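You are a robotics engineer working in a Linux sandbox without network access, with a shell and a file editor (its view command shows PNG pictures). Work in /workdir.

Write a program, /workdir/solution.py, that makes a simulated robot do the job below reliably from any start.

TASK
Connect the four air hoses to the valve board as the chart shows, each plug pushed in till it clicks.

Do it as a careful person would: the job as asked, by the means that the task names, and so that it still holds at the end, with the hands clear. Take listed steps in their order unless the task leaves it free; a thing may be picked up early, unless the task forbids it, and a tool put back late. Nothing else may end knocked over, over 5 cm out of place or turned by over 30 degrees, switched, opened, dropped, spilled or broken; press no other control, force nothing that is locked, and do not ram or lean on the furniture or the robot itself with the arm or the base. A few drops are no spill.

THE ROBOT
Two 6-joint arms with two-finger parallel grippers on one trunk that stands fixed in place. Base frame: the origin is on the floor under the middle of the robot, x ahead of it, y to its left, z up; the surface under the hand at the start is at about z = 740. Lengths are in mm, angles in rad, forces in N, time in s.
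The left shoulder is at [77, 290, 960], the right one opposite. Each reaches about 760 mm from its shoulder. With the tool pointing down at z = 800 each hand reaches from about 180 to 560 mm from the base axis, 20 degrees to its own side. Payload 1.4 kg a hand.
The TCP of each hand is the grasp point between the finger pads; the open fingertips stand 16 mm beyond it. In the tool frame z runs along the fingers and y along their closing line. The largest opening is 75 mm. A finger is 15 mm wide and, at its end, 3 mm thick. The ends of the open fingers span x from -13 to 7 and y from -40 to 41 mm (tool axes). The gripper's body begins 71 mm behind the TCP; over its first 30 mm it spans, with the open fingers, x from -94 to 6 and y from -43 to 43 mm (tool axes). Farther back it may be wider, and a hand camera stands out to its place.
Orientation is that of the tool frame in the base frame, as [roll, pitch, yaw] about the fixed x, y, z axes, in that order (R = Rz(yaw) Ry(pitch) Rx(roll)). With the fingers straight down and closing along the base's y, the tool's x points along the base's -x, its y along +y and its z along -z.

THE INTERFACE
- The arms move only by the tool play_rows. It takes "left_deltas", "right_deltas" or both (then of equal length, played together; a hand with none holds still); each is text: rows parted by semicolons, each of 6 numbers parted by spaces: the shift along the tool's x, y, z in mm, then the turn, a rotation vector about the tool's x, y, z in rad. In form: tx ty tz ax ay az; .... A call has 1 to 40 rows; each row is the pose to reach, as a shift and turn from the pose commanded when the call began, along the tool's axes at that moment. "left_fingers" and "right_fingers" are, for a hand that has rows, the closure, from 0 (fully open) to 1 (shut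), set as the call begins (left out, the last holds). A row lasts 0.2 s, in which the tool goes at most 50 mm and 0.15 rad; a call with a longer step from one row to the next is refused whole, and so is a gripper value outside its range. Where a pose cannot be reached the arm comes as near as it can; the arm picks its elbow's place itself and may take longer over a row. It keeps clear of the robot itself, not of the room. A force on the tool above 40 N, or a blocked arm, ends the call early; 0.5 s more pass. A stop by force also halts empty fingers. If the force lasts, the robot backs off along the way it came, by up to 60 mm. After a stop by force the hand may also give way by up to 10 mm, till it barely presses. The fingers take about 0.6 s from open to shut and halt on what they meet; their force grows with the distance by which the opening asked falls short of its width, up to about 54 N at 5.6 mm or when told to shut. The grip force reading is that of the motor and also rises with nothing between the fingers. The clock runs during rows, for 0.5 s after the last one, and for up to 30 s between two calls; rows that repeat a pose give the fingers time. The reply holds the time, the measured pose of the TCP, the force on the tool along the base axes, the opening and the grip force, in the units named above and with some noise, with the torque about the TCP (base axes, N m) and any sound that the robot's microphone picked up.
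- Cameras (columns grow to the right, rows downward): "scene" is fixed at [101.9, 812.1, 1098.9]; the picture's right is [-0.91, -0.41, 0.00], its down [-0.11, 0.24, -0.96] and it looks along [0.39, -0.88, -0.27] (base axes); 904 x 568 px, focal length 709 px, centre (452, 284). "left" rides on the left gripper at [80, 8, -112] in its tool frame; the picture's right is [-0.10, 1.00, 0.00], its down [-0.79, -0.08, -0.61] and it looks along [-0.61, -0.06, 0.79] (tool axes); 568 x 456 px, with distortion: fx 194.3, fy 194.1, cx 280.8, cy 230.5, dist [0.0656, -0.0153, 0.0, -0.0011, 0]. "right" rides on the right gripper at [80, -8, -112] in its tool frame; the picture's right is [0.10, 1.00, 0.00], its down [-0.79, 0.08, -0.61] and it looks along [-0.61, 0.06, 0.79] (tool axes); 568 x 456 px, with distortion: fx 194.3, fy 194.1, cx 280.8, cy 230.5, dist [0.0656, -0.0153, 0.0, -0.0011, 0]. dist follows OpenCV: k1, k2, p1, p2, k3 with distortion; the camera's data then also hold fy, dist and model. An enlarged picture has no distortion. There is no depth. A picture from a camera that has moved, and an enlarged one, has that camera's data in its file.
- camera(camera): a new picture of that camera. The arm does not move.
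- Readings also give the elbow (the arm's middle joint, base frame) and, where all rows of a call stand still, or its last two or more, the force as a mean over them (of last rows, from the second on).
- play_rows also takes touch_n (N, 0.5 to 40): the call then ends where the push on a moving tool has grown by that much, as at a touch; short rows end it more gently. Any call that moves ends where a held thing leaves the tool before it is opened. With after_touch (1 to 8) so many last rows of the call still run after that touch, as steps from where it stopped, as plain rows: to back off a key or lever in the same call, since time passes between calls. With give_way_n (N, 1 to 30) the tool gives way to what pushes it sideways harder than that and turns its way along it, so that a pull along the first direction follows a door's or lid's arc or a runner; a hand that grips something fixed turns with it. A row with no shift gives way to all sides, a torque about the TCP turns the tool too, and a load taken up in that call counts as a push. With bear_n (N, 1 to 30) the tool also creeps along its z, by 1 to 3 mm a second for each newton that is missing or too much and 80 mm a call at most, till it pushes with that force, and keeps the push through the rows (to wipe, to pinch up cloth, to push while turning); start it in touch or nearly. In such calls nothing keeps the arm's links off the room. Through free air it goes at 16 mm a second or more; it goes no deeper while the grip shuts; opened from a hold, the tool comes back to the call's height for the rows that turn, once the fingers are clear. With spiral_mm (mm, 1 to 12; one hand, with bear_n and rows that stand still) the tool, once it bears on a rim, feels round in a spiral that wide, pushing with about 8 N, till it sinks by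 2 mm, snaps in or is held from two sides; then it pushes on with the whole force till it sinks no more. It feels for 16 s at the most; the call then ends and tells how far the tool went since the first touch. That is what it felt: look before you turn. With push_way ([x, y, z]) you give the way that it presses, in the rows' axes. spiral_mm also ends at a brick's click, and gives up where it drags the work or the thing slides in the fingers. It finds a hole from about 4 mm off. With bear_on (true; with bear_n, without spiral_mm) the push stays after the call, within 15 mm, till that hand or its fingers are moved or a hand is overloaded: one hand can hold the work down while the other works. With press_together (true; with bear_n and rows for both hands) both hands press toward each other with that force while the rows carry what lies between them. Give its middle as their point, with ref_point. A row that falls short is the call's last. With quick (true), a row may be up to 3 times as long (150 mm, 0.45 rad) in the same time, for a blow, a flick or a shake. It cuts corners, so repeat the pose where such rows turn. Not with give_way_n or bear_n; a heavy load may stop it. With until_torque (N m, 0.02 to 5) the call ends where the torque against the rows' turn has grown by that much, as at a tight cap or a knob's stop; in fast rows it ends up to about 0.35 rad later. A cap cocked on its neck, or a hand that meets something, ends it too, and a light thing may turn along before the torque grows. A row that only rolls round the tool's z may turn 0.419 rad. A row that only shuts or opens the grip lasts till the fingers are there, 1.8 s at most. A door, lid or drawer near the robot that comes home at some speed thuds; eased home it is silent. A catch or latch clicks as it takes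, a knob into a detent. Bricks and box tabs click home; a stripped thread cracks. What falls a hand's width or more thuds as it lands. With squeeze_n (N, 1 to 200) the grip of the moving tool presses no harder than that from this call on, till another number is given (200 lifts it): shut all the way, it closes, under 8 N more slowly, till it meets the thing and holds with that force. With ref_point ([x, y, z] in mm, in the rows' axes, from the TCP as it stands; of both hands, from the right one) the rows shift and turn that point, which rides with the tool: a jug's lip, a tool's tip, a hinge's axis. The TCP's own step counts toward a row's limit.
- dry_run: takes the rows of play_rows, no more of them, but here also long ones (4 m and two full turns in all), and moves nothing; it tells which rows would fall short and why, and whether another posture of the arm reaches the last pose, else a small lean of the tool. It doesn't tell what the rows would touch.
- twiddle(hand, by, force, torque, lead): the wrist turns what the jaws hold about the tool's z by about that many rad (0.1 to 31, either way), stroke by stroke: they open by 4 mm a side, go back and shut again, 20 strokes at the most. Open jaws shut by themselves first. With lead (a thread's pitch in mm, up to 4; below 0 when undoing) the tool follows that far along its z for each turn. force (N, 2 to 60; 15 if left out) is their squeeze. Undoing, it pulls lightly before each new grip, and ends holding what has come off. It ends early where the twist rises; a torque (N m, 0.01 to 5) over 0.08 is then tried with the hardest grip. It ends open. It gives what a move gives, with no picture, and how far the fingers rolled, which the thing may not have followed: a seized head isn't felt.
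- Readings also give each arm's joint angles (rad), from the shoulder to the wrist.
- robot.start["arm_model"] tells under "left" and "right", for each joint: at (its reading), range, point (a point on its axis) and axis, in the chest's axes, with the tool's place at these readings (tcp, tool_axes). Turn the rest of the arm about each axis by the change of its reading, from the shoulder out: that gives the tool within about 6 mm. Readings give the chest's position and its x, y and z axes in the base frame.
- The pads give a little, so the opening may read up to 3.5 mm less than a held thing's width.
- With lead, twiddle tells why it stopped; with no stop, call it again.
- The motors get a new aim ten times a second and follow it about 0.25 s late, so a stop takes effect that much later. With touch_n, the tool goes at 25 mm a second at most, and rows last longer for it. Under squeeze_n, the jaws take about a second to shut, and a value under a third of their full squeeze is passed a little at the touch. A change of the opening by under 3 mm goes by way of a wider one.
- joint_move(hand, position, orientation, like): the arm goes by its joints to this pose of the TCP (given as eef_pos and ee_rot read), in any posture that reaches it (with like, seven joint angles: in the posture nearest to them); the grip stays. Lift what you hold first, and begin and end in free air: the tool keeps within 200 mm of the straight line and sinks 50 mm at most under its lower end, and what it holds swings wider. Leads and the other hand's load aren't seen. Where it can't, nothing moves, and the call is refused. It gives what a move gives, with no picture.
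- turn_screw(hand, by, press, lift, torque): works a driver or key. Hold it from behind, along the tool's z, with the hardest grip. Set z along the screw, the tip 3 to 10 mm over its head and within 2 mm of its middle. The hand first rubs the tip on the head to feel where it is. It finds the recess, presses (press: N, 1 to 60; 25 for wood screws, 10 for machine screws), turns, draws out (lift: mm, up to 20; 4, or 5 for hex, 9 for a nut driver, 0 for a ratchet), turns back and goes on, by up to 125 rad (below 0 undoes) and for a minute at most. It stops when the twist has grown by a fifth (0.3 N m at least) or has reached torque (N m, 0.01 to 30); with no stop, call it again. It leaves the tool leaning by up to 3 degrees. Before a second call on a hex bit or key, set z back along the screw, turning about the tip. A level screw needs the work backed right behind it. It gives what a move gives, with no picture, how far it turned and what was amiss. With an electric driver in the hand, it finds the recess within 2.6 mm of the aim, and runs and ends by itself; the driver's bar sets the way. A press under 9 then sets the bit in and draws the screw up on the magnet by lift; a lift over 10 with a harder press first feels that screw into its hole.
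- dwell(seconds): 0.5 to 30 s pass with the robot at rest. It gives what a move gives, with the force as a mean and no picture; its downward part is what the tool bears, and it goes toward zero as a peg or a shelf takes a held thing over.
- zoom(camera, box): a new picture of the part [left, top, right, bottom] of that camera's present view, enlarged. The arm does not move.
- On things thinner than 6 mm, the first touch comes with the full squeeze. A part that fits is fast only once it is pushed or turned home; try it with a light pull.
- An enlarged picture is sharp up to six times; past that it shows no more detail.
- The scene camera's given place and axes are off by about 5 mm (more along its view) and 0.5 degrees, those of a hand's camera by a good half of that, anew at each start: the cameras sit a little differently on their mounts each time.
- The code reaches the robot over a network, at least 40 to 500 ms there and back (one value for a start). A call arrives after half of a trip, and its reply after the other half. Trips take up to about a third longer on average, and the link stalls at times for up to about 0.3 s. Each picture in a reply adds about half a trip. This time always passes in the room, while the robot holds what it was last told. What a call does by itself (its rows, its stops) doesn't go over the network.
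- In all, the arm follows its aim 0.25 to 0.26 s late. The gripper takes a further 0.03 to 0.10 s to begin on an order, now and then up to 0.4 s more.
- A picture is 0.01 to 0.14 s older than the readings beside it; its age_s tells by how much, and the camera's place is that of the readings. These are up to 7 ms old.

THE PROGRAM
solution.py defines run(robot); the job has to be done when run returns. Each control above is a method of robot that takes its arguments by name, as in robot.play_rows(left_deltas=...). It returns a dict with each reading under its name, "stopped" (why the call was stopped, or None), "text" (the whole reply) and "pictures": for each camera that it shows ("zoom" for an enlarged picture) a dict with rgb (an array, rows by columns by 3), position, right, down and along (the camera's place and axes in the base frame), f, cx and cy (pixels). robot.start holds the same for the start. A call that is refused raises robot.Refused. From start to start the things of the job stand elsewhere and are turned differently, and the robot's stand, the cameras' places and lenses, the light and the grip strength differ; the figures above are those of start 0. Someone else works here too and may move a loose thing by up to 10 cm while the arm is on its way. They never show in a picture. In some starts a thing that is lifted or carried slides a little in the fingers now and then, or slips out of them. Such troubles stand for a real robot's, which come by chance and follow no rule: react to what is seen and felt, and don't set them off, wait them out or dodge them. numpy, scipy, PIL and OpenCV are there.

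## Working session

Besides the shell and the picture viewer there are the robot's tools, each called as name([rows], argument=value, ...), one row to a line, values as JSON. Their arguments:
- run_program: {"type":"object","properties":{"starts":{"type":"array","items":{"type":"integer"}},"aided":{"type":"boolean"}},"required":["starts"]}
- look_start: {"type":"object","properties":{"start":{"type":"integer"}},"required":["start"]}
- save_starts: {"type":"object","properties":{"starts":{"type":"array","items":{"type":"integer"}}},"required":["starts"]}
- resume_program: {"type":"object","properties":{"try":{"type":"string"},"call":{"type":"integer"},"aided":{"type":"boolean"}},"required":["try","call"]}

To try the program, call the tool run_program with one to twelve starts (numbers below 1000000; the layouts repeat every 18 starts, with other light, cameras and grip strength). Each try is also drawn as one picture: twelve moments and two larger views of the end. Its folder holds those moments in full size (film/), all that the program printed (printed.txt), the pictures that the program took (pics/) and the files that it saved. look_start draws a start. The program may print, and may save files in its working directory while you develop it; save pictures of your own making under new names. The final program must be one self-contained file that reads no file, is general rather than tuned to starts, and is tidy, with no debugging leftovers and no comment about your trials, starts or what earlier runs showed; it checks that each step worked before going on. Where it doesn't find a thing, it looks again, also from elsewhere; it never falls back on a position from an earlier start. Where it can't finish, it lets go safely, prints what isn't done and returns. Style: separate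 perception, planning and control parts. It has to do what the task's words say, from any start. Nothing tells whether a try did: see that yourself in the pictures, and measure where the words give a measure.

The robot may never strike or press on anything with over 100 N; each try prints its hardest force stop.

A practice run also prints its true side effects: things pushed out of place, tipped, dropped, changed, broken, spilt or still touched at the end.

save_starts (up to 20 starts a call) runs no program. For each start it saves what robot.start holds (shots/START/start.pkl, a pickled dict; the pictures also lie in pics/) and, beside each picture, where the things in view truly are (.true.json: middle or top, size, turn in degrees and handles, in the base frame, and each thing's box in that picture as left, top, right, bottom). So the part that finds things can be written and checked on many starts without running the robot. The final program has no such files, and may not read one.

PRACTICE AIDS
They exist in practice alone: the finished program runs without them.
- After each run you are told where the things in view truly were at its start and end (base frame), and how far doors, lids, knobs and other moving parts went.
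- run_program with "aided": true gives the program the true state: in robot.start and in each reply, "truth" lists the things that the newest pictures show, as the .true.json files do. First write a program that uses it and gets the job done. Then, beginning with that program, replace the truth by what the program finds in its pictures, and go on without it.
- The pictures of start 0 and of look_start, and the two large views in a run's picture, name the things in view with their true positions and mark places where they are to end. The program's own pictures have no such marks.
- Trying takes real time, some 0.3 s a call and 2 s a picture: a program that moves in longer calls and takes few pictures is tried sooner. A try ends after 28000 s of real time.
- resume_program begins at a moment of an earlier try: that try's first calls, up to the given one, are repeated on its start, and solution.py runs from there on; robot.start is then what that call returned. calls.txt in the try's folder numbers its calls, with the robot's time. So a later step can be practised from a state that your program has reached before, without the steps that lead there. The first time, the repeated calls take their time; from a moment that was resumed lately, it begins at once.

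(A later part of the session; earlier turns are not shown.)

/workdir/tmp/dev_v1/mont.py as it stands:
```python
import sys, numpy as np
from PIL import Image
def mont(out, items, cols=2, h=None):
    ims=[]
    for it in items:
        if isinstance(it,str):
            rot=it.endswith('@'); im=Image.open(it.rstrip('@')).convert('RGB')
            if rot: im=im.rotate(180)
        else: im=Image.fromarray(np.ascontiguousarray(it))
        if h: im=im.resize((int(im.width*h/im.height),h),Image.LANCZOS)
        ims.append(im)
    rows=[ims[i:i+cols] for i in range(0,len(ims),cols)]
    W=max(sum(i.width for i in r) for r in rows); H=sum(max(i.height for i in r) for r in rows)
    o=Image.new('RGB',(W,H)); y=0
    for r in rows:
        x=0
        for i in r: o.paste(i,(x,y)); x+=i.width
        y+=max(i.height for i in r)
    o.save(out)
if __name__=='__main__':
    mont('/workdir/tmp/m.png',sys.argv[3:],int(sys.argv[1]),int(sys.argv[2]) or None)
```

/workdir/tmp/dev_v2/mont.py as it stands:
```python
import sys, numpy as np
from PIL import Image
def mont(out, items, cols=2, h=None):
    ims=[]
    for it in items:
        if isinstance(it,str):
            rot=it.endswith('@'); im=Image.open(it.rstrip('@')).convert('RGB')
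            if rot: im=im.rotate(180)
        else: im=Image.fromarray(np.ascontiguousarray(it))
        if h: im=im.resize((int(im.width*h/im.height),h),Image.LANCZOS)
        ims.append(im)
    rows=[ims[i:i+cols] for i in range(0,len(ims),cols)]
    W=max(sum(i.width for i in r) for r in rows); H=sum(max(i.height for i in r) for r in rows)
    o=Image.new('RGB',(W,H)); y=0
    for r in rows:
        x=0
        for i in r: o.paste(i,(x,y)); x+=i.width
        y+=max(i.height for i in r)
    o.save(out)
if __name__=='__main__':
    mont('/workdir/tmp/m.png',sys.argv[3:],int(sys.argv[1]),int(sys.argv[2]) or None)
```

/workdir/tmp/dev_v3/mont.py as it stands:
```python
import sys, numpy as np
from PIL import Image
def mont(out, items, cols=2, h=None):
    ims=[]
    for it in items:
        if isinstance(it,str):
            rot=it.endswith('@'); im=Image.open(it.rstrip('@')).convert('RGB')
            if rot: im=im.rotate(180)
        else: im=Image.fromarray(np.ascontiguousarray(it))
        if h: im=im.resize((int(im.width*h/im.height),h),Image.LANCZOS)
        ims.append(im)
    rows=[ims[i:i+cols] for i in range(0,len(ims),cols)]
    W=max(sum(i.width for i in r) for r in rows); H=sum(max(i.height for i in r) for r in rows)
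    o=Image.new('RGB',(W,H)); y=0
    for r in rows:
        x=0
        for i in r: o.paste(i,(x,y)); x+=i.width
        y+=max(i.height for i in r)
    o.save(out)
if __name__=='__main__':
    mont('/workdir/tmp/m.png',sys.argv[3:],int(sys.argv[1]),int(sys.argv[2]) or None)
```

```bash
cd /workdir/dev; cat h_arm.py i_ins.py i_job.py
```

```text
# ======================================================================================================
# Control: one arm
# ======================================================================================================
SHAKE = np.array([1.9, -1.7, 1.5, -1.3, 1.1, -0.9, 0.7, -0.5, 0, 0])
MOST_BIAS = np.array([0.03, 0.03, 0.03, 0.1, 0.1, 0.1])
HELD_GAPS = {Plug: (11.5, 17.8), Stretch: (0.9, 7.0)}


class Setback(Exception):
    """A step went wrong; the job goes on from a new look at the table."""


def require(condition, trouble):
    if not condition:
        raise Setback(trouble)


class Link:
    """The robot's controls, keeping the newest readings and counting the clicks that were heard."""

    def __init__(self, robot):
        self.robot, self.readings, self.clicks = robot, robot.start, 0

    def call(self, control, **arguments):
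        try:
            reply = getattr(self.robot, control)(**arguments)
        except self.robot.Refused as refusal:
            raise Setback(f"the robot refused {control} ({refusal})") from refusal
        heard = " ".join(line for line in reply["text"].splitlines() if line.startswith("heard"))
        self.clicks += "snap" in heard or "click" in heard
        if "left_eef_pos" in reply:
            self.readings = reply
        return reply


class Arm:
    """Moves one arm to true poses in the board's frame, making up for its soft joints and their friction."""

    def __init__(self, link, hand):
        start = link.robot.start
        self.link, self.hand, self.side = link, hand, 1 if hand == "left" else -1
        self.chain = Chain(start, hand)
        self.lens = start["pictures"][hand]
        self.model = Calibration(self.chain, read_pose(start, hand).inverse() @ camera_pose(self.lens))
        self.aim, self.aim_is_sure, self.bias, self.tint = None, False, np.zeros(6), None

    def reading(self, name):
        return self.link.readings[f"{self.hand}_{name}"]

    def posture(self, tool=None):
        """The joint readings, made finer by the tool's pose, which is given to more digits."""
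        tool = tool or read_pose(self.link.readings, self.hand)
        return self.chain.solve(tool, np.array(self.reading("joint angles"))[JOINTS])[0]

    @property
    def tool(self):
        return self.model.tool(self.posture())

    def holds(self, kind):
        low, high = HELD_GAPS[kind]
        return low < self.reading("finger_gap") < high

    @property
    def holds_something(self):
        return self.reading("finger_gap") > HELD_GAPS[Stretch][0] and self.reading("gripper_force") > 10

    def look(self, point, zoom):
        """An enlarged picture about `point`, placed by the calibration, and the posture it was taken in."""
        size = np.array(self.lens["rgb"].shape[1::-1])
        x, y, depth = self.model.camera(self.posture()).inverse()(point)
        flat = np.array([x, y]) / max(depth, 1.0)
        radial = min(flat @ flat, 2.5)
        bulge = 1 + np.dot(self.lens["dist"][:2], [radial, radial ** 2]) if "dist" in self.lens else 1
        half = size / zoom / 2
        middle = np.clip(flat * bulge * self.lens["f"] + [self.lens["cx"], self.lens["cy"]], half, size - half)
        box = [int(round(edge)) for edge in (*(middle - half), *(middle + half))]
        picture = self.link.call("zoom", camera=self.hand, box=box)["pictures"]["zoom"]
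        q = self.posture(camera_pose(picture) @ self.model.mount.inverse())
        return View(picture["rgb"], self.model.camera(q), picture["f"], np.array([picture["cx"], picture["cy"]])), q

    def sight(self, point, zoom):
        view = self.look(point, zoom)[0]
        return Sight(view, Colours(view.rgb, self.tint), view.f / np.linalg.norm(view.camera.p - point))

    def take_aim(self):
        """Make the motors' aim known by setting it to where the arm is."""
        aim = np.clip(self.posture(), *(self.chain.limits.T + [[0.02], [-0.02]]))
        pose = self.chain.tool(aim)
        self.aim, self.aim_is_sure = aim, False
        with contextlib.suppress(Setback):
            self.link.call("joint_move", hand=self.hand, position=pose.p.tolist(),
                           orientation=Rotation.from_matrix(pose.R).as_euler("xyz").tolist(),
                           like=np.insert(aim, 2, 0).tolist())
            self.aim_is_sure = True

    def play(self, aims, gap=None):
        """Lead the motors through these joint aims, a row each; False if the robot ended the call early."""
        if self.aim is None:
            self.take_aim()
        path = [self.aim]
        for aim in np.clip(aims, *(self.chain.limits.T + [[0.005], [-0.005]])):
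            step = self.chain.tool(path[-1]).step_to(self.chain.tool(aim))
            parts = int(max(np.linalg.norm(step[:3]) / 44, np.linalg.norm(step[3:]) / 0.135)) + 1
            path += list(np.linspace(path[-1], aim, parts + 1)[1:])
        fingers = {} if gap is None else {self.hand + "_fingers": 1 - gap / FULL_GAP}
        for first in range(1, len(path), 40):
            part = np.array(path[first:first + 40])
            rows = self.chain.tool(self.aim).inverse() @ self.chain.tool(part)
            text = "; ".join(" ".join(f"{value:.5f}" for value in row) for row in np.c_[rows.p, turn_of(rows.R)])
            reply = self.link.call("play_rows", **{self.hand + "_deltas": text}, **fingers)
            self.aim = part[-1]
            if reply["stopped"] or "out of reach" in reply["text"]:
                self.aim = None
                return False
        return True

    def set_gap(self, gap):
        if self.aim is None:
            self.take_aim()
        return self.play([self.aim] * 6, gap)

    def leading(self, postures):
        """Aims for these postures, each leading by as much as friction holds its joint back."""
        before = self.posture()
        lag = self.chain.friction(postures[-1])
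        lead = np.zeros(6) if self.aim is None else np.clip(self.aim - self.bias - before, *lag)
        aims = []
        for change, posture in zip(np.diff([before, *postures], axis=0), postures):
            lead = np.clip(lead + 14 * change, *lag)
            aims.append(posture + lead + self.bias)
        return np.array(aims)

    def move(self, *poses, step=35.0, gap=None):
        """Go along straight lines through `poses`; False if they are out of reach or the robot stopped."""
        q = self.posture()
        here, postures = self.model.tool(q), []
        for pose in poses:
            way = here.step_to(pose)
            parts = int(max(np.linalg.norm(way[:3]), 290 * np.linalg.norm(way[3:])) / step) + 1
            for share in np.arange(1, parts + 1) / parts:
                q, miss = self.model.solve(here.changed(way * share), q)
                if miss > 30:
                    return False
                postures.append(q)
            here = pose
        return self.play(self.leading(postures + postures[-1:] * 2), gap)

    def travel(self, pose, height=115.0, **options):
        """Go to `pose` by way of a height at which the fingers pass over everything."""
        for _ in range(2):
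            ends = [end.moved([0, 0, height - end.p[2]]) for end in (self.tool, pose) if end.p[2] < height - 5]
            if self.move(*ends, pose, **options):
                return True
        return False

    def steady(self, pose, point, within, gap=None):
        """Shake the joints free of their friction about `pose`, and make up for the load that holds them off it.

        That goes on till `point` of the tool is no farther off than `within`, or three times.
        """
        q = self.model.solve(pose, self.posture())[0]
        low, high = self.chain.friction(q)
        for _ in range(3):
            if not self.play(q + self.bias + (low + high) / 2 + np.outer(SHAKE, (high - low) / 2), gap):
                return False
            self.bias = np.clip(self.bias + 0.9 * (q - self.posture()), -MOST_BIAS, MOST_BIAS)
            if np.linalg.norm(pose(point) - self.tool(point)) < within:
                break
        return True

    def relax(self):
        """Stop pushing or pulling at whatever the fingers hold."""
        self.bias = np.zeros(6)
        self.play([self.posture()])

    def push_lead(self, q, point):
        """By how much the aims have to lead for a point of the tool to push towards the board with one newton."""
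        return self.chain.jacobian(q, point)[:3].T @ self.model.board().R[:, 0] / STIFFNESS

    def press(self, pose, point, forces):
        """Hold `pose` while a point of the tool pushes towards the board with one force after the other."""
        q = self.model.solve(pose, self.posture())[0]
        return self.play(q + self.bias + np.outer(forces, self.push_lead(q, point)))

    def rub(self, poses, point, force, sway):
        """Go through `poses`, pushing towards the board and swaying the wrist from side to side."""
        postures = self.model.solve(stack(poses), self.posture())[0]
        forces = force * np.minimum(np.arange(1, len(poses) + 1) / 2, 1)
        aims = self.leading(postures) + np.outer(forces, self.push_lead(postures[0], point))
        aims[:, WRIST_YAW] += sway * np.resize([0, 1, 0, -1], len(poses))
        return self.play(aims)


# ======================================================================================================
# Control: a plug into its port
# ======================================================================================================
HELD_SPREAD = (15.0, 3.0, 10.0, 0.55, 0.5, 0.06)
# The pin is rubbed down and up over the face to find the mouth: between these heights, and along one line after the
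# other.  The lines are given towards the arm's own side, to which the arm yields when it pushes.
TOUCH_HEIGHT, SWEEP_ENDS, SWEEP_STEP = 4.5, (-7.5, 8.0), 0.67
SWEEP_LINES, RUB_DRIFT = (1.7, 1.7, 3.5, 3.5, -0.1, -0.1), -1.6
RUB_FORCE, RUB_SWAY, ENTRY_FORCE, PUSH_FORCES = 4.0, 0.065, 13.0, (24.0, 28.0, 32.0, 32.0)
ENTERED_DEPTH, LATCH_TRAVEL = 2.6, 4.3


def upright_tool(plug, held):
    """The tool's pose that puts the held plug on the axis of `plug`, with the fingers closing level."""
    side = plug.R.T @ (plug @ held.inverse()).R[:, 1]
    return plug @ Pose(np.zeros(3), turn([-np.arctan(side[2] / side[1]), 0, 0])) @ held.inverse()


class Insertion:
    """Lines a held plug up by sight, finds the port's mouth by touch and pushes the plug home.

    `held` is the plug's pose in the tool's frame, and `offset` is where sight and touch have found the mouth to
    be, from where the calibration has it.
    """

    def __init__(self, arm, port, colour, held):
        self.arm, self.port, self.colour = arm, port, colour
        self.held = held
        self.offset, self.clicks = np.zeros(3), arm.link.clicks

    @property
    def pin(self):
        return self.held(PIN_TIP)

    @property
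    def tip(self):
        """The pin's tip, from the middle of the mouth."""
        return self.arm.tool(self.pin) - port_point(self.port) - self.offset

    @property
    def clicked(self):
        return self.arm.link.clicks > self.clicks

    def tool_at(self, depth, across=0.0, height=0.0):
        return upright_tool(plug_at_port(self.port, depth).moved(self.offset + [0, across, height]), self.held)

    def finger_room(self):
        return clearance(self.tool_at(SEATED_DEPTH)(hand_points(2 * HEX_CORNER)), fixtures(()))

    def check(self, moved):
        require(self.arm.holds(Plug), f"the {self.colour} plug slipped out")
        require(moved, f"the {self.colour} plug's way to {PORT_NAMES[self.port]} is barred")

    def look(self):
        """See how the plug sits in the fingers and where the mouth is."""
        sight = self.arm.sight(self.arm.tool(self.held([20, 0, 3])), 5.0)
        in_hand = replace(sight, view=sight.view.seen_from(self.arm.model.seat()))
        plug = search_plug(in_hand, self.colour, self.held, HELD_SPREAD)
        DBG('held', plug, self.held)
        require(plug.quality > SURE_QUALITY, f"the {self.colour} plug sits badly in the fingers")
        mouth = locate_port(sight.view, self.port)
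        DBG('mouth', mouth if mouth is None else mouth - port_point(self.port))
        if mouth is not None and np.linalg.norm(mouth - port_point(self.port)) < 5.5:
            self.offset[1:] = (mouth - port_point(self.port))[1:]
        moved = np.linalg.norm(plug.pose(PIN_TIP) - self.pin)
        self.held = plug.pose
        return moved

    def line_up(self, height):
        """Bring the pin's tip to rest on the face, `height` above the mouth, and take the face's depth from that."""
        across = (SWEEP_LINES[0] - RUB_DRIFT / 2) * self.arm.side
        for _ in range(3):
            pose = self.tool_at(-13, 0, 3)
            self.check(self.arm.move(pose, step=7.0) and self.arm.steady(pose, self.pin, 3.0))
            if self.look() < 9:
                break
        pose = self.tool_at(-6, across, height)
        self.check(self.arm.move(pose, step=5.0) and self.arm.steady(pose, self.pin, 2.5))
        DBG('tip', self, 'steady')
        for _ in range(3):
            self.check(self.arm.rub([self.tool_at(2, across, height)] * 4, self.pin, RUB_FORCE, 0.0))
            DBG('tip', self, 'touch')
            depth = self.tip[0]
            self.offset[0] += depth
            if depth < 6:
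                break
        DBG('room', self.finger_room(), self.offset)
        require(self.finger_room() > 1, f"the {self.colour} plug has slid too far into the fingers")

    def shove(self, force, lean=0.0):
        """Push along the plug for a moment, and ease off again."""
        _, across, height = self.tip
        pose = self.tool_at(4 + 0.4 * force, across, height)
        pivot = Pose(pose(self.held.p), np.eye(3))
        pose = pivot @ Pose(np.zeros(3), turn([0, -lean, 0])) @ pivot.inverse() @ pose
        pushed = self.arm.press(pose, self.pin, [force, force, force, 3.0, 3.0])
        DBG('tip', self, f'shove {force}')
        return pushed

    def seek(self):
        """Rub the pin over the face till it sinks into the mouth; True if it did."""
        height, drift = TOUCH_HEIGHT, RUB_DRIFT * self.arm.side
        for line, end in zip(np.multiply(SWEEP_LINES, self.arm.side), itertools.cycle(SWEEP_ENDS)):
            heights = np.linspace(height, end, int(abs(end - height) / SWEEP_STEP) + 1)
            poses = [self.tool_at(1, line - drift, height) for height in heights]
            self.check(self.arm.rub(poses, self.pin, RUB_FORCE, RUB_SWAY))
            DBG('tip', self, f'rub {line:.1f} {drift:.1f}')
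            height, drift = end, np.clip(drift + 0.7 * (self.tip[1] - line), -7, 7)
            self.shove(ENTRY_FORCE)
            if self.clicked or self.tip[0] > ENTERED_DEPTH:
                return True
            self.check(True)
        return False

    def push_home(self):
        """Push, harder each time, till the plug has clicked and gone all the way."""
        home = min(self.tip[0] + LATCH_TRAVEL, SEATED_DEPTH - 1.5)
        for count, force in enumerate(PUSH_FORCES):
            if self.clicked and (self.tip[0] > home or count == len(PUSH_FORCES) - 1):
                break
            self.shove(force, 0.07 * min(count, 2) * (self.finger_room() < 8))
            if not self.arm.holds(Plug):
                break

    def run(self):
        for attempt in range(4):
            moved = self.arm.move(self.tool_at(-26, 0, 3), step=10.0)
            if attempt and self.arm.holds(Plug) and self.tip[0] > SEATED_DEPTH - 6:
                return  # it doesn't come out again, so it has latched
            self.check(moved)
            self.line_up(TOUCH_HEIGHT + 2 * (attempt % 2))
            if self.seek():
                self.push_home()
            if self.clicked:
                return
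        raise Setback(f"the {self.colour} plug doesn't click into {PORT_NAMES[self.port]}")


# ======================================================================================================
# Control: the job
# ======================================================================================================
# Poses for the left hand (the right one mirrors them): x, y, z of the TCP, heading and lean in degrees.
PARKED = (-200, 390, 240, 0, 0)
BOARD_LOOKS = ((-135, 20, 190, 0, 25), (-135, 20, 190, 0, 45), (-145, 180, 160, -25, 35), (-135, -100, 160, 25, 35),
               (-75, 120, 120, 0, 35), (-75, -60, 120, 0, 35), (-125, -50, 130, 45, 35), (-175, 100, 250, 0, 0),
               (-125, 50, 130, -60, 35))
CHART_LOOKS = ((-125, 20, 290, 0, 52), (-125, 120, 290, 0, 52), (-125, 120, 230, 35, 45), (-125, -20, 230, -45, 45))
TABLE_LOOKS = {"left": ((-190, 170, 240, 0, 0), (-110, 250, 200, 0, 0), (-200, 130, 170, 0, 5)),
               "right": ((-110, 170, 230, 0, 0), (-190, 250, 200, 0, 0), (-120, 130, 170, 0, -5))}
LIFTS = {Plug: 55.0, Stretch: 35.0}
MOST_STEPS = 45


def posed(arm, x, y, z, heading, lean):
    return tool_pose([x, y * arm.side, z], np.radians(heading) * arm.side, np.radians(lean))


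class Job:
    def __init__(self, robot):
        self.link = Link(robot)
        self.arms = [Arm(self.link, hand) for hand in HANDS]
        self.planner = None

    def park(self, arm):
        for _ in range(2):
            if arm.travel(posed(arm, *PARKED)):
                break
        if not arm.aim_is_sure:
            arm.take_aim()

    # Getting one's bearings
    def calibrate(self, arm):
        """Look at the board from many postures to learn where the arm and its camera truly are."""
        for shift in (0, 40, -40):
            for x, y, *rest in BOARD_LOOKS:
                known = len(arm.model.sightings)
                pose = posed(arm, x, y + shift, *rest) if known else posed(arm, x - 40, y + shift, 220, *rest[1:])
                if not arm.travel(pose, gap=0):
                    continue
                eye = arm.model.camera(arm.posture()).p
                ahead = eye[1] - 0.5 * eye[0] * np.tan(pose.heading)
                view, q = arm.look([-20, np.clip(ahead, -120, 120), 40], 1.7 if known else 1.4)
                fix = (track_board(view) if known > 3 else None) or find_board(view)
                if fix is not None:
                    arm.model.learn(q, fix)
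                    if arm.tint is None:
                        arm.tint = table_tint(fix.view)
            if len(arm.model.sightings) >= 7:
                return
        raise Setback(f"the {arm.hand} hand's camera doesn't find the valve board")

    def find_chart(self, arm):
        for look in CHART_LOOKS:
            arm.travel(posed(arm, *look), gap=0)
            for y, zoom in ((0, 2.3), (70, 2.8), (-70, 2.8)):
                sight = arm.sight([190, y, 150], zoom)
                chart = read_chart(sight.view, sight.colours)
                if chart is not None:
                    return chart
        return None

    def prepare(self):
        chart = None
        for arm in self.arms:
            self.park(arm)
        for arm in self.arms:
            self.calibrate(arm)
            chart = chart or self.find_chart(arm)
            self.park(arm)
        require(chart, "the chart can't be read")
        self.planner = Planner(self.arms, chart)
        print("Chart:", ", ".join(f"{name} {colour}" for name, colour in zip(PORT_NAMES, chart)))

    def survey(self, first_round=0):
        """Look at the table from above with both hands, and again from elsewhere while a plug is missing."""
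        table = Table([])
        for look in range(first_round, first_round + 3):
            for arm in self.arms:
                arm.travel(posed(arm, *TABLE_LOOKS[arm.hand][look % 3]), gap=0)
            sights = [arm.sight([-115, y * arm.side, 0], 2.3) for arm in self.arms for y in (200, -130)]
            table.sights += sights
            table.stretches += find_stretches(sights, COLOURS, *TABLE_CORNERS)
            self.planner.seated -= empty_ports(table.sights)
            wanted = {colour: len(self.planner.open_ports(colour)) for colour in COLOURS}
            table.plugs = [plug for colour, count in wanted.items() if count
                           for plug in find_plugs(table.sights, colour, self.planner.seated, count)]
            if len(table.plugs) == sum(wanted.values()):
                break
        return table

    # Handling a plug or a hose
    def look_closely(self, step, zoom):
        """The step's part as a close picture shows it, and that picture."""
        sight = step.arm.sight(step.part.pose.p, zoom)
        seen = find_again(sight, step.part)
        require(seen is not None, f"the {step.part.colour} hose doesn't lie where it did")
        return seen, sight

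    def approach(self, step, table):
        """Go over the step's part and choose the grip anew; False if a close look shows it much harder to take."""
        expected = self.planner.best_grip(step.arm, step.part, step.grips, table)[1]
        require(step.arm.travel(step.tool(HOVER), gap=48), f"the way to the {step.part.colour} hose is barred")
        seen, sight = self.look_closely(step, 3.2)
        table.add_close_look(sight, step.part, seen, [colour for colour in COLOURS if not self.planner.seated_ports(colour)])
        grip, cost = self.planner.best_grip(step.arm, seen, step.grips, table)
        DBG('approach', seen, grip, cost, expected)
        require(np.isfinite(cost), f"the {seen.colour} hose can't be taken as it lies")
        step.part, step.grip = seen, grip
        return cost < expected + 5

    def pick(self, step):
        """Take the step's part and lift it; returns its pose in the tool's frame."""
        arm, grip, colour = step.arm, step.grip, step.part.colour
        require(arm.move(step.tool(26), step=20.0, gap=grip.gap + 6), f"the way to the {colour} hose is barred")
        part = step.part = self.look_closely(step, 4.0)[0]
        DBG('pick', part, grip)
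        sink = 3.5 + max(part.pose.p[2] - part.height - 1.5, 0)
        require(arm.steady(step.tool(18), FINGER_TIP, 2.5, grip.gap) and arm.move(step.tool(-sink), step=4.0),
                f"the fingers don't get down to the {colour} hose")
        DBG('down', arm, step.tool(0))
        arm.set_gap(0)
        DBG('shut', arm, step.tool(0))
        require(arm.holds(grip.kind), f"the fingers have no proper hold on the {colour} hose")
        held = Pose(arm.tool.inverse()(part.pose.p) * [1, 0, 1], grip.straightened().tool.R.T @ turn([-grip.roll, 0, 0]))
        back = part.pose.levelled().R[:, 0] * (-12.0 if step.place is None else 0.0)
        lifted = arm.move(*(step.tool(height).moved(back) for height in (22, LIFTS[grip.kind])), step=12.0)
        require(lifted and arm.holds(grip.kind), f"the {colour} hose slipped out")
        return held

    def let_go(self, arm):
        """Open the fingers a little and draw them up and back, clear of what they held."""
        arm.relax()
        arm.set_gap(min(arm.reading("finger_gap") + 12, FULL_GAP))
        tool = arm.tool
        back = min(-45 - tool.p[0], 0)
        arm.move(tool.moved([0.3 * back, 0, 25]), tool.moved([back, 0, max(115 - tool.p[2], 25)]), step=15.0)

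    def plug_in(self, step, held):
        arm, colour = step.arm, step.part.colour
        way = [upright_tool(plug, held) for plug in self.planner.way_to(step.port, (arm.tool @ held).levelled())]
        require(arm.move(*way, step=22.0), f"the {colour} plug's way to the board is barred")
        require(arm.holds(Plug), f"the {colour} plug slipped out")
        Insertion(arm, step.port, colour, held).run()
        self.planner.seated.add(step.port)
        print(f"The {colour} hose has clicked into {PORT_NAMES[step.port]}.")

    def lay_down(self, step, held):
        arm, colour = step.arm, step.part.colour
        tool = upright_tool(step.place, held)
        self.planner.moves.append(colour)
        require(arm.move(tool.moved([0, 0, 35]), step=20.0), f"the {colour} hose's way is barred")
        require(arm.holds(step.grip.kind), f"the {colour} hose slipped out")
        arm.move(tool.moved([0, 0, 15]), tool.moved([0, 0, -1]), step=10.0)
        print(f"The {colour} hose has been moved to make the job easier.")

    def put_back(self, step):
        """Bring whatever the fingers still hold back to where they took it."""
        arm, tool = step.arm, step.arm.tool
        if arm.holds_something and tool(FINGER_TIP)[2] > 12:
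            clear = tool.moved([min(-60 - tool.p[0], 0), 0, 0])
            arm.move(clear, clear.moved([0, 0, max(75 - clear.p[2], 0)]), step.tool(45), step.tool(3), step=18.0)

    def take_step(self, step, table):
        """Carry a step out as far as it goes; False if it was given up before anything was touched."""
        self.park(self.arms[1 - self.arms.index(step.arm)])
        try:
            if not self.approach(step, table):
                return False
            (self.plug_in if step.place is None else self.lay_down)(step, self.pick(step))
        except Setback as setback:
            print(f"Setback: {setback}.")
            self.planner.failures.append(step)
            self.put_back(step)
        self.let_go(step.arm)
        self.park(step.arm)
        return True

    def connect_all(self):
        table, idle = self.survey(), 0
        for _ in range(MOST_STEPS):
            step = self.planner.next_step(table)
            DBG('plan', table, step)
            idle = idle + 1 if step is None else 0
            if len(self.planner.seated) == len(PORT_Y) or idle == 3:
                return
            if step is None or self.take_step(step, table):
                table = self.survey(idle)

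    def finish(self):
        for arm in self.arms:
            with contextlib.suppress(Setback):
                if arm.holds_something:
                    self.let_go(arm)
                self.park(arm)
        left = [name for port, name in enumerate(PORT_NAMES) if self.planner is None or port not in self.planner.seated]
        print("Not done: no plug has clicked into " + ", ".join(left) if left else "All four hoses are connected.")


def run(robot):
    job = Job(robot)
    try:
        job.prepare()
        job.connect_all()
    except Exception as trouble:
        DBG('trace')
        print(f"Stopping: {trouble}.")
    job.finish()
```

```bash
cd /workdir/dev; cat z_dbg.py z_res.py st.py tr.py show.py ld.py p6.py p7.py v9.py v12.py
```

```text
import pickle, time
class Recorder:
    def __init__(s, robot):
        s.robot = robot; s.start = robot.start; s.Refused = robot.Refused; s.log = [('start', {}, robot.start)]; s.notes = []
    def __getattr__(s, name):
        def call(**kw):
            try: r = getattr(s.robot, name)(**kw)
            except s.Refused as e:
                LOG('REFUSED', name, str(e)[:300]); raise
            s.log.append((name, kw, r))
            extra = [l for l in r['text'].split('\n') if (not l.startswith(('left_', 'right_', 'left j', 'right j', 'chest', 'clock', 'truth', 'stops so')) and name not in ('zoom', 'camera')) or l.startswith('heard')]
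            if extra: LOG('  TEXT', ' | '.join(extra)[:300])
            return r
        return call
def LOG(*a):
    print(len(REC.log) - 1, *a, file=LOGF, flush=True)
def DBG(kind, *a):
    d = np.degrees
    if kind == 'plan':
        table, s = a
        LOG('PLUGS', ' '.join(f'{p.colour[0]}({p.pose.p[0]:.0f},{p.pose.p[1]:.0f},{d(p.pose.heading):.0f};{p.quality:.1f})' for p in table.plugs), 'cpu %.0f real %.0f' % (time.process_time(), time.time() - T0))
        if s: LOG('STEP', s.arm.hand, s.part.colour, s.part.pose.p.round(), type(s.part).__name__, 'port', s.port is not None and PORT_NAMES[s.port], 'place', s.place and (s.place.p.round(), d(s.place.heading).round()), 'grip', d([s.grip.lean, s.grip.roll, s.grip.skew]).round(), 'gap %.0f cost %.1f' % (s.grip.gap, s.cost))
        REC.notes.append((len(REC.log) - 1, 'plan', [(p.colour, p.pose.p, p.pose.R) for p in table.plugs], sorted(JOB.planner.seated), {a.hand: a.model.values for a in JOB.arms}, {a.hand: a.tint for a in JOB.arms}, [(p.colour, p.pose.p, p.pose.R) for p in table.stretches], list(JOB.planner.moves)))
    elif kind == 'pick':
        p, g = a; LOG('  pick', p.pose.p, d(turn_of(p.pose.levelled().R.T @ p.pose.R))[:2], 'h %.0f q %.2f' % (d(p.pose.heading), getattr(p, 'quality', 0)))
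    elif kind == 'approach':
        p, g, c, e = a; LOG('  approach', p.pose.p, 'h %.0f q %.2f' % (d(p.pose.heading), getattr(p, 'quality', 0)), 'grip', d([g.lean, g.roll, g.skew]).round(), 'gap %.0f cost %.1f was %.1f' % (g.gap, c, e))
    elif kind == 'trace':
        import traceback; LOG('TRACE', traceback.format_exc())
    elif kind in ('down', 'shut'):
        arm, pose = a; e = pose.step_to(arm.tool); LOG('  ' + kind, e[:3], d(e[3:]), 'F', arm.reading('contact_force'), 'gap', arm.reading('finger_gap'), arm.reading('gripper_force'))
    elif kind == 'held':
        p, h = a; e = h.inverse() @ p.pose; LOG('  held', p.pose.p, 'change', e.p, d(turn_of(e.R)), 'q %.2f' % p.quality)
        REC.notes.append((len(REC.log) - 1, 'held', p.colour, p.pose.p, p.pose.R, h.p, h.R))
    elif kind == 'tip':
        ins, tag = a; LOG('    tip', tag, ins.tip, 'F', ins.arm.reading('contact_force'))
    else: LOG('  ' + kind, *a)
_run, _init, _print = run, Job.__init__, print
def _jobinit(self, robot):
    global JOB
    JOB = self; _init(self, robot)
Job.__init__ = _jobinit
def print(*a, **k):
    _print(*a, **k)
    if not k: LOG('>>', *a)
def run(robot):
    global REC, LOGF, T0
    np.set_printoptions(precision=1, suppress=True, linewidth=200)
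    REC = Recorder(robot); LOGF = open('dbg.txt', 'w'); T0 = time.time()
    try:
        _run(REC); REC.camera(camera='scene')
    finally:
        pickle.dump(REC.log, open('log.pkl', 'wb')); pickle.dump(REC.notes, open('notes.pkl', 'wb'))


def restore(robot, run, call):
    """job as it was at that call of an earlier try"""
    global JOB
    L = pickle.load(open(f'/workdir/runs/{run}/log.pkl', 'rb')); notes = pickle.load(open(f'/workdir/runs/{run}/notes.pkl', 'rb'))
    now = robot.start; robot.start = L[0][2]; robot.log[0] = L[0]
    job = Job(robot); job.link.readings = now if 'left_eef_pos' in now else [r for _, _, r in L[:call + 1] if 'left_eef_pos' in r][-1]
    plan = [n for n in notes if n[1] == 'plan' and n[0] <= call][-1]
    for arm in job.arms:
        arm.model.values = plan[4][arm.hand]; aim = None
        for n, kw, r in L[:call + 1]:
            if n == 'joint_move' and kw['hand'] == arm.hand: aim = Pose(np.array(kw['position']), Rotation.from_euler('xyz', kw['orientation']).as_matrix())
            if n == 'play_rows' and arm.hand + '_deltas' in kw:
                row = np.array([float(v) for v in kw[arm.hand + '_deltas'].split(';')[-1].split()])
                aim = aim @ Pose(row[:3], turn(row[3:]))
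                if r['stopped']: aim = read_pose(r, arm.hand)
        arm.aim = arm.chain.solve(aim, arm.posture())[0]
    [setattr(a, "tint", plan[5][a.hand]) for a in job.arms]; job.planner = Planner(job.arms, ['red', 'blue', 'blue', 'red', 'yellow', 'green', 'green', 'yellow']); job.planner.seated = set(plan[3])
    helds = [n for n in notes if n[1] == 'held' and n[0] <= call]
    job.held = Pose(helds[-1][3], helds[-1][4]) if helds else None
    return job
def _run(robot): body(robot)
"""one line per step"""
import sys,re
for run in sys.argv[1:]:
    print('==',run); cur=None
    for l in open(f'/workdir/runs/{run}/dbg.txt'):
        w=l.split()
        if w[1]=='STEP':
            if cur: print(cur)
            m=re.search(r'STEP (\w)\w+ (\w+) \[(.*?)\] (\w+) port (\w+) place (.*) grip \[(.*?)\] gap (\d+) cost (\S+)',l); xy=m[3].split()
            to=m[5] if m[5]!='False' else ','.join(re.findall(r'-?\d+',m[6].replace('float64',''))[:2])
            cur=f"{w[0]:>4} {m[1]} {m[2]:6} {m[4][0]} {xy[0]:>5}{xy[1]:>6} >{to:9} c{m[9]:>5} "
        elif w[1]=='approach': cur+=f"[{' '.join(l.split('grip [')[1].split(']')[0].replace('.','').split())} g{w[-5]} c{w[-3]}] "
        elif w[1]=='shut': cur+='gap'+w[-2]+' '
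        elif w[1]=='held': cur+='H'+w[-1][1:]+' '
        elif w[1]=='tip' and w[2]=='rub': cur+='r'
        elif w[1]=='tip' and w[2]=='shove' and float(w[3])>20: cur+=' P'+l.split('[')[1].split()[0]
        elif w[1]=='TEXT' and cur: cur+=' snap' if 'snap' in l else ' {'+' '.join(w[2:])[:60]+'}'
        elif w[1]=='>>' and 'Setback' in l: cur+=' !!'+' '.join(w[3:])
        elif w[1] in('TRACE','REFUSED') or w[1]=='>>' and ('Not' in l or 'Stopping' in l): print(l.strip())
    print(cur)
"""dbg.txt with the true place of the plug nearest to the working hand"""
import sys,pickle,numpy as np
run=sys.argv[1]; lo,hi=(int(a) for a in sys.argv[2:4]) if len(sys.argv)>3 else (0,10**9)
L=pickle.load(open(f'/workdir/runs/{run}/log.pkl','rb')); hand='left'; last=L[0][2]
for l in open(f'/workdir/runs/{run}/dbg.txt').read().splitlines():
    w=l.split(); i=int(w[0])
    if w[1]=='STEP': hand=w[2]
    if not lo<=i<=hi: continue
    r=L[i][2]; t=''
    if w[1] in('tip','push','held','down','shut','pick','depth') and 'truth' in r:
        p=np.array([x[2] for x in L[:i+1] if hand+'_eef_pos' in x[2]][-1][hand+'_eef_pos'])
        ps=[o for o in r['truth'] if 'plug' in o['name']]
        if ps: o=min(ps,key=lambda o:np.linalg.norm(o['centre']-p)); t=f"   TRUE {o['centre']} t{o['tilt']}"
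    print(l[:200]+t)
import sys,pickle,numpy as np
from mont import mont
L=pickle.load(open(f'/workdir/runs/{sys.argv[1]}/log.pkl','rb'))
cols=int(sys.argv[2]); H=int(sys.argv[3]) or None
ids=[int(a) for a in sys.argv[4:]]
if not ids: print([(i,l[1].get('camera')) for i,l in enumerate(L) if l[0] in('zoom','camera')])
ims=[]
for i in ids:
    n,kw,r=L[i]; p=list(r['pictures'].values())[0]['rgb']
    ims.append(p if kw.get('camera')=='scene' else p[::-1,::-1])
if ims: mont('/workdir/tmp/m.png',ims,cols,H)
import pickle,sys,time,os
sys.path.insert(0,"/workdir/dev")
for f in ('a_head','b_view','c_board','d_plug','d2_sense','e_arm','g_plan','h_arm','i_ins','i_job','dbg'): exec(open('/workdir/dev/'+f+'.py').read())
from mont import mont
np.set_printoptions(precision=2,suppress=True,linewidth=200)
def load(run): return pickle.load(open(f'/workdir/runs/{run}/log.pkl','rb'))
def toolview(L,i):
    """view with the camera in the nominal tool frame"""
    h=L[i][1]['camera']; st=L[0][2]; p=L[i][2]['pictures']['zoom']
    return View(p['rgb'],read_pose(st,h).inverse()@camera_pose(st['pictures'][h]),p['f'],np.array([p['cx'],p['cy']]))
def replay_views(L,hand,upto=10**9,learn=True):
    """all zooms of a hand with q; learns the calibration from wide ones"""
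    st=L[0][2]; ch=Chain(st,hand); cal=Calibration(ch,read_pose(st,hand).inverse()@camera_pose(st['pictures'][hand])); last=st; out={}
    for i,(n,kw,r) in enumerate(L[:upto]):
        if hand+'_eef_pos' in r: last=r
        if n=='zoom' and kw['camera']==hand:
            p=r['pictures']['zoom']; q=ch.solve(camera_pose(p)@cal.mount.inverse(),np.array(last[hand+'_joint angles'])[JOINTS])[0]
            v=View(p['rgb'],cal.camera(q),p['f'],np.array([p['cx'],p['cy']])); fix=None
            if learn and p['f']<560:
                fix=(track_board(v) if len(cal.sightings)>3 else None) or find_board(v)
                if fix: cal.learn(q,fix)
            out[i]=(v,q,fix)
    return cal,{i:(v.seen_from(cal.camera(q)),q,f) for i,(v,q,f) in out.items()}
def joint_log(L):
    """(call, hand, q before, aim before, aim, q after, rows, stopped)"""
    st=L[0][2]; ch={h:Chain(st,h) for h in HANDS}; aim={h:None for h in HANDS}; last=st; out=[]
    for i,(n,kw,r) in enumerate(L):
        if n=='joint_move': aim[kw['hand']]=Pose(np.array(kw['position']),Rotation.from_euler('xyz',kw['orientation']).as_matrix())
        if n=='play_rows':
            h=[x for x in kw if 'deltas' in x][0].split('_')[0]
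            rows=np.array([[float(v) for v in row.split()] for row in kw[h+'_deltas'].split(';')])
            a0=aim[h]; aim[h]=aim[h]@Pose(rows[-1,:3],turn(rows[-1,3:]))
            q0=ch[h].solve(read_pose(last,h),np.array(last[h+'_joint angles'])[JOINTS])[0]; q1=ch[h].solve(read_pose(r,h),np.array(r[h+'_joint angles'])[JOINTS])[0]
            out.append((i,h,q0,ch[h].solve(a0,q0)[0],ch[h].solve(aim[h],q1)[0],q1,len(rows),r['stopped']))
            if r['stopped']: aim[h]=read_pose(r,h)
        if 'left_eef_pos' in r: last=r
    return ch,out
exec(open('/workdir/dev/ld.py').read())
exec('CH='+open('/workdir/dev/v11.py').read().split("CH=")[1].split("if __name__")[0])
V=pickle.load(open('/workdir/tmp/survey.pkl','rb'))
cache={}
def planner_for(run):
    if run not in cache:
        cache.clear()
        L=load(run); notes=pickle.load(open(f'/workdir/runs/{run}/notes.pkl','rb')); plan=[n for n in notes if n[1]=='plan'][0]
        class R: start=L[0][2]
        link=Link(R); arms=[Arm(link,h) for h in HANDS]
        for a in arms: a.model.values=plan[4][a.hand]
        cache[run]=Planner(arms,CH)
    return cache[run]
def txt(s):
    d=np.degrees
    return s and f"{s.arm.hand} {s.part.colour} {type(s.part).__name__} {s.part.pose.p[:2].round()} -> {PORT_NAMES[s.port] if s.port is not None else (s.place.p[:2].round(), int(d(s.place.heading)))} grip {d([s.grip.lean,s.grip.roll,s.grip.skew]).round()} gap {s.grip.gap:.0f} cost {s.cost:.1f}"
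if __name__=='__main__':
  ids=[int(a) for a in sys.argv[1:]] or range(len(V))
  for k in ids:
    v=V[k]; P=planner_for(v['run']); P.seated=set(v['seated']); t=table_of(v); t0=time.time(); s=P.next_step(t)
    o=(v['step'] or '').split(); old=' '.join(o[2:]).replace('array','').replace('np.float64','').replace('port False place','').replace('place None','')
    print(k,v['run'][4:],'%.1fs'%(time.time()-t0),txt(s),'   || ',old[:90].strip(),flush=True)
exec(open('/workdir/dev/p6.py').read().split("if __name__=='__main__':\n  ids")[0])
ims=[]
for k in map(int,sys.argv[1:]):
    v=V[k]; P=planner_for(v['run']); P.seated=set(v['seated']); t=table_of(v); print('==',k,v['run'],[PORT_NAMES[p] for p in v['seated']])
    hs=P.hoses(t); im,px=topview(t); ims.append(im)
    for s in sorted(P.drawing_steps(hs,t),key=lambda s:s.cost)[:2]: print('   draw',txt(s))
    for p in hs[0].plugs:
        print('  plug',p.colour,p.pose.p.round(),[ (o.colour[0],type(o).__name__[0],float(pinch_risk(p,[make_grip(Plug,36)],o)[0].round(1))) for o in t.neighbours(p)])
        print('     ease',txt(cheapest(P.moving_steps(p,*P.handy_places(p,t),t)))); print('     clear',txt(cheapest(P.clearing_steps(p,t))))
    for s in sorted(P.plugging_steps(hs[0],t),key=lambda s:s.cost)[:2]: print('   plug',txt(s))
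    s=P.next_step(t)
    if s is not None:
        cv2.circle(im,px(s.part.pose.p),9,(255,0,255),1)
        if s.place is not None: cv2.arrowedLine(im,px(s.part.pose.p),px(s.place.p),(0,0,0),1,tipLength=0.05)
    cv2.putText(im,str(k),(5,25),0,0.9,(255,255,255),2)
mont('/workdir/tmp/m.png',ims,2,None)
"""collects close looks and survey pictures with calibration and truth"""
exec(open('/workdir/dev/ld.py').read())
C=[];V=[]
for run in sys.argv[1:]:
    L=load(run); notes=pickle.load(open(f'/workdir/runs/{run}/notes.pkl','rb')); st=L[0][2]
    y0={11:-50,16:-50,12:50,17:50}.get(int(run.split('start')[1])%18,0)
    plans=[n for n in notes if n[1]=='plan']; cal={}
    for h in HANDS: cal[h]=Calibration(Chain(st,h),read_pose(st,h).inverse()@camera_pose(st['pictures'][h])); cal[h].values=plans[0][4][h]
    def view(c):
        h=L[c][1]['camera']; last=[x[2] for x in L[:c+1] if h+'_eef_pos' in x[2]][-1]; p=L[c][2]['pictures']['zoom']
        q=cal[h].chain.solve(camera_pose(p)@cal[h].mount.inverse(),np.array(last[h+'_joint angles'])[JOINTS])[0]; K=cal[h].camera(q)
        tr=[(o['name'].split()[0],np.array(o['centre'])-[475,y0,740],o['tilt']) for o in L[c][2].get('truth',[]) if 'plug' in o['name']]
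        return dict(run=run,c=c,hand=h,rgb=p['rgb'],f=p['f'],cen=(p['cx'],p['cy']),cam=(K.p,K.R),tint=plans[0][5][h],truth=tr)
    steps={int(l.split()[0]):l for l in open(f'/workdir/runs/{run}/dbg.txt') if ' STEP ' in l}
    for n in plans[:16]:
        c=n[0]; ids=[]; i=c
        while len(ids)<4: 
            if L[i][0]=='zoom': ids.append(i)
            i-=1
        V.append(dict(run=run,c=c,views=[view(i) for i in ids[::-1]],plugs=n[2],seated=n[3],step=steps.get(c)))
        if c not in steps: continue
        l=steps[c]; col=l.split()[3]; xy=np.array([float(v) for v in l.split('[')[1].split(']')[0].split()])
        p=min((p for p in n[2] if p[0]==col),key=lambda p:np.linalg.norm(p[1]-xy))
        for i in range(c+1,c+8):
            if i<len(L) and L[i][0]=='zoom' and 600<L[i][2]['pictures']['zoom']['f']<850: C.append(dict(view(i),colour=col,guess=p[1:]))
pickle.dump(C,open('/workdir/tmp/close.pkl','wb')); pickle.dump(V,open('/workdir/tmp/survey.pkl','wb')); print(len(C),len(V))
src=open('/workdir/dev/v11.py').read().split("if __name__")[0]; exec(src)
V=pickle.load(open('/workdir/tmp/survey.pkl','rb'))
if __name__=='__main__':
    if len(sys.argv)<2: print([(k,v['run'],v['c'],v['seated']) for k,v in enumerate(V)])
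    ims=[]
    for k in map(int,sys.argv[1:]):
        t0=time.time(); t=table_of(V[k]); print(k,time.time()-t0,len(t.stretches)); ims.append(topview(t)[0])
    if ims: mont('/workdir/tmp/m.png',ims,2,None)
```

```bash
cd /workdir/dev; ls /workdir/runs | tail -12; python3 st.py 024_start42; python3 st.py 024_start39 | head -20; cat v11.py | head -30
```

```text
021_start16
021_start5
021_start8
022_start14
023_start0
023_start16
024_start37
024_start38
024_start39
024_start40
024_start42
024_start43
== 024_start42
  50 l red    P -121.  276. >-85,318   c  2.0 [15 0 0 g26 c0.0] gap15.9 
  71 l yellow P -154.  150. >-135,318  c  2.0 [15 0 180 g26 c0.0] gap15.5 
  92 l blue   P -187.   12. >-175,318  c  2.4 [0 0 180 g26 c0.4] gap15.6 
 115 l green  P -122.  -80. >2B        c  2.5 [36 0 0 g26 c0.0] gap15.5 H.70 r snap P12.7
 153 l red    S  -34.  244. >-65,266   c 11.6 [15 0 0 g15 c0.0]  {stopped in row 1 (left hand): the force on the tool passed i}gap0.0  !!the fingers have no proper hold on the red hose.
 180 l red    S  -45.  268. >-76,291   c 12.4 [15 0 0 g15 c0.0] gap2.0  {heard: thud, thud, thud}
 213 r green  P  -24.  194. >L1        c  0.8 [42 0 -16 g32 c3.3]  {stopped in row 4 (right hand): the force on the tool passed } !!the fingers don't get down to the green hose.
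 242 r green  P  -24.  193. >L1        c  2.0 [42 -8 -8 g29 c4.8] gap15.2 H.70 r snap P12.5
 285 l blue   P -102.   -7. >1A        c  0.3 [36 0 0 g22 c1.5] gap15.5 H.71 r snap P12.5
 328 l blue   P -178.  326. >C2        c  0.2 [36 8 0 g26 c0.3] gap14.8 H.66 r snap P12.1
 371 l yellow P -130.  -18. >2A        c  2.7 [36 0 0 g26 c0.0] gap15.5 H.66 rrr snap P12.6
500 >> Not done: no plug has clicked into C1, 1B
 418 r yellow P -148.  243. >L2        c  0.0 [36 0 0 g26 c0.0] gap15.5 H.73 r snap P12.3
== 024_start39
  50 r green  P  -51. -184. >L1        c  0.2 [36 0 0 g26 c0.0] gap15.5 H.76 r snap P12.6
  82 l blue   P -150.  261. >-125,318  c  8.0 [15 0 0 g26 c0.0] gap15.9 
 105 l yellow P -144.  119. >-160,318  c  8.0 [15 0 180 g26 c0.0] gap15.5 
 126 l red    P -197.  209. >-190,318  c  8.0 [15 0 180 g26 c0.0] gap15.5  {stopped in row 6 (left hand): the force on the tool passed i}
 148 l blue   S -114.  128. >-151,139  c 12.8 [15 -9 0 g10 c9.2] 
 151 l blue   S -114.  128. >-151,139  c 12.4 [15 -9 0 g10 c12.5] 
 154 l blue   S -114.  128. >-151,139  c 11.9 [15 -9 0 g10 c10.2] 
 157 l blue   S -114.  128. >-151,139  c 11.9 [15 -9 0 g10 c12.3] 
 160 l blue   S -114.  128. >-151,139  c 11.9 [15 -9 0 g10 c11.0] 
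 163 l blue   S -114.  128. >-151,139  c 11.9 [15 -9 0 g10 c11.9] 
 166 l blue   S -114.  128. >-151,139  c 10.7 [15 9 180 g10 c9.3] 
 169 l blue   S -114.  128. >-151,139  c 10.7 [15 -9 0 g10 c8.0] 
 172 l blue   S -114.  128. >-151,139  c 10.7 [15 -9 0 g10 c11.8] 
 175 l blue   S -114.  128. >-151,139  c 10.7 [15 -9 0 g10 c9.3] 
 178 l blue   S -114.  128. >-151,139  c 10.7 [15 -9 0 g10 c12.9] 
 181 l blue   S -114.  128. >-151,139  c 10.7 [15 -9 0 g10 c9.3] 
 184 l blue   S -114.  128. >-151,139  c 10.7 [15 -9 0 g10 c10.8] 
 187 l blue   S -114.  128. >-151,139  c 10.7 [15 -9 0 g10 c10.8] 
 190 l blue   S -114.  128. >-151,139  c 10.7 [15 -9 0 g10 c10.2] 
import pickle,sys,time,os
sys.path.insert(0,"/workdir/dev")
for f in ('a_head','b_view','c_board','d_plug','d2_sense','dbg'): exec(open('/workdir/dev/'+f+'.py').read())
from mont import mont
np.set_printoptions(precision=2,suppress=True,linewidth=200)
CH=['red','blue','blue','red','yellow','green','green','yellow']
def mk(s,point=None):
    v=View(s['rgb'],Pose(*s['cam']),s['f'],np.array(s['cen']))
    if point is None: point=v.on_plane(np.array([284.,226.]),2,0)
    return Sight(v,Colours(v.rgb,s['tint']),v.f/np.linalg.norm(v.camera.p-point))
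BGR={'red':(255,0,0),'green':(0,255,0),'blue':(0,128,255),'yellow':(255,255,0)}
def topview(table,k=1.3):
    g=table_grid((-255,-330),(60,440),1/k,3.)[::-1,::-1]; im=np.zeros(g.shape,np.float32); n=np.zeros(g.shape[:2]+(1,))
    for s in table.sights[:4]:
        px=s.view.pixels(g); ok=s.view.shows(px)[...,None]; im+=sample(s.view.rgb,px)*ok; n+=ok
    im=np.ascontiguousarray(np.clip(im/np.maximum(n,1),0,255).astype(np.uint8))
    P=lambda p:(int((440-p[1])*k),int((60-p[0])*k))
    for s in table.stretches: cv2.line(im,P(s.pose([-3,0,0])),P(s.pose([3,0,0])),(255,255,255),1); cv2.circle(im,P(s.pose.p),1,(0,0,0),-1)
    for p in table.plugs: cv2.arrowedLine(im,P(p.pose.p),P(p.pose([31,0,0])),(255,0,255),1)
    return im,P
def table_of(v):
    t=Table([mk(s) for s in v['views']])
    t.plugs=[p for c in COLOURS for p in find_plugs(t.sights,c,v['seated'],sum(CH[i]==c and i not in v['seated'] for i in range(8)))]
    t.stretches=find_stretches(t.sights,COLOURS,*TABLE_CORNERS); return t
if __name__=='__main__':
  V=pickle.load(open('/workdir/tmp/survey.pkl','rb')); E=[]; T=[]
  for k,v in enumerate(V):
    t0=time.time(); sights=[mk(s) for s in v['views']]; truth={(t[0],*t[1]) for s in v['views'] for t in s['truth']}; msg=''
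    for c in COLOURS:
        tr=[np.array(t[1:]) for t in truth if t[0]==c and 0<t[3]<25]; ps=find_plugs(sights,c,v['seated'],9)
```

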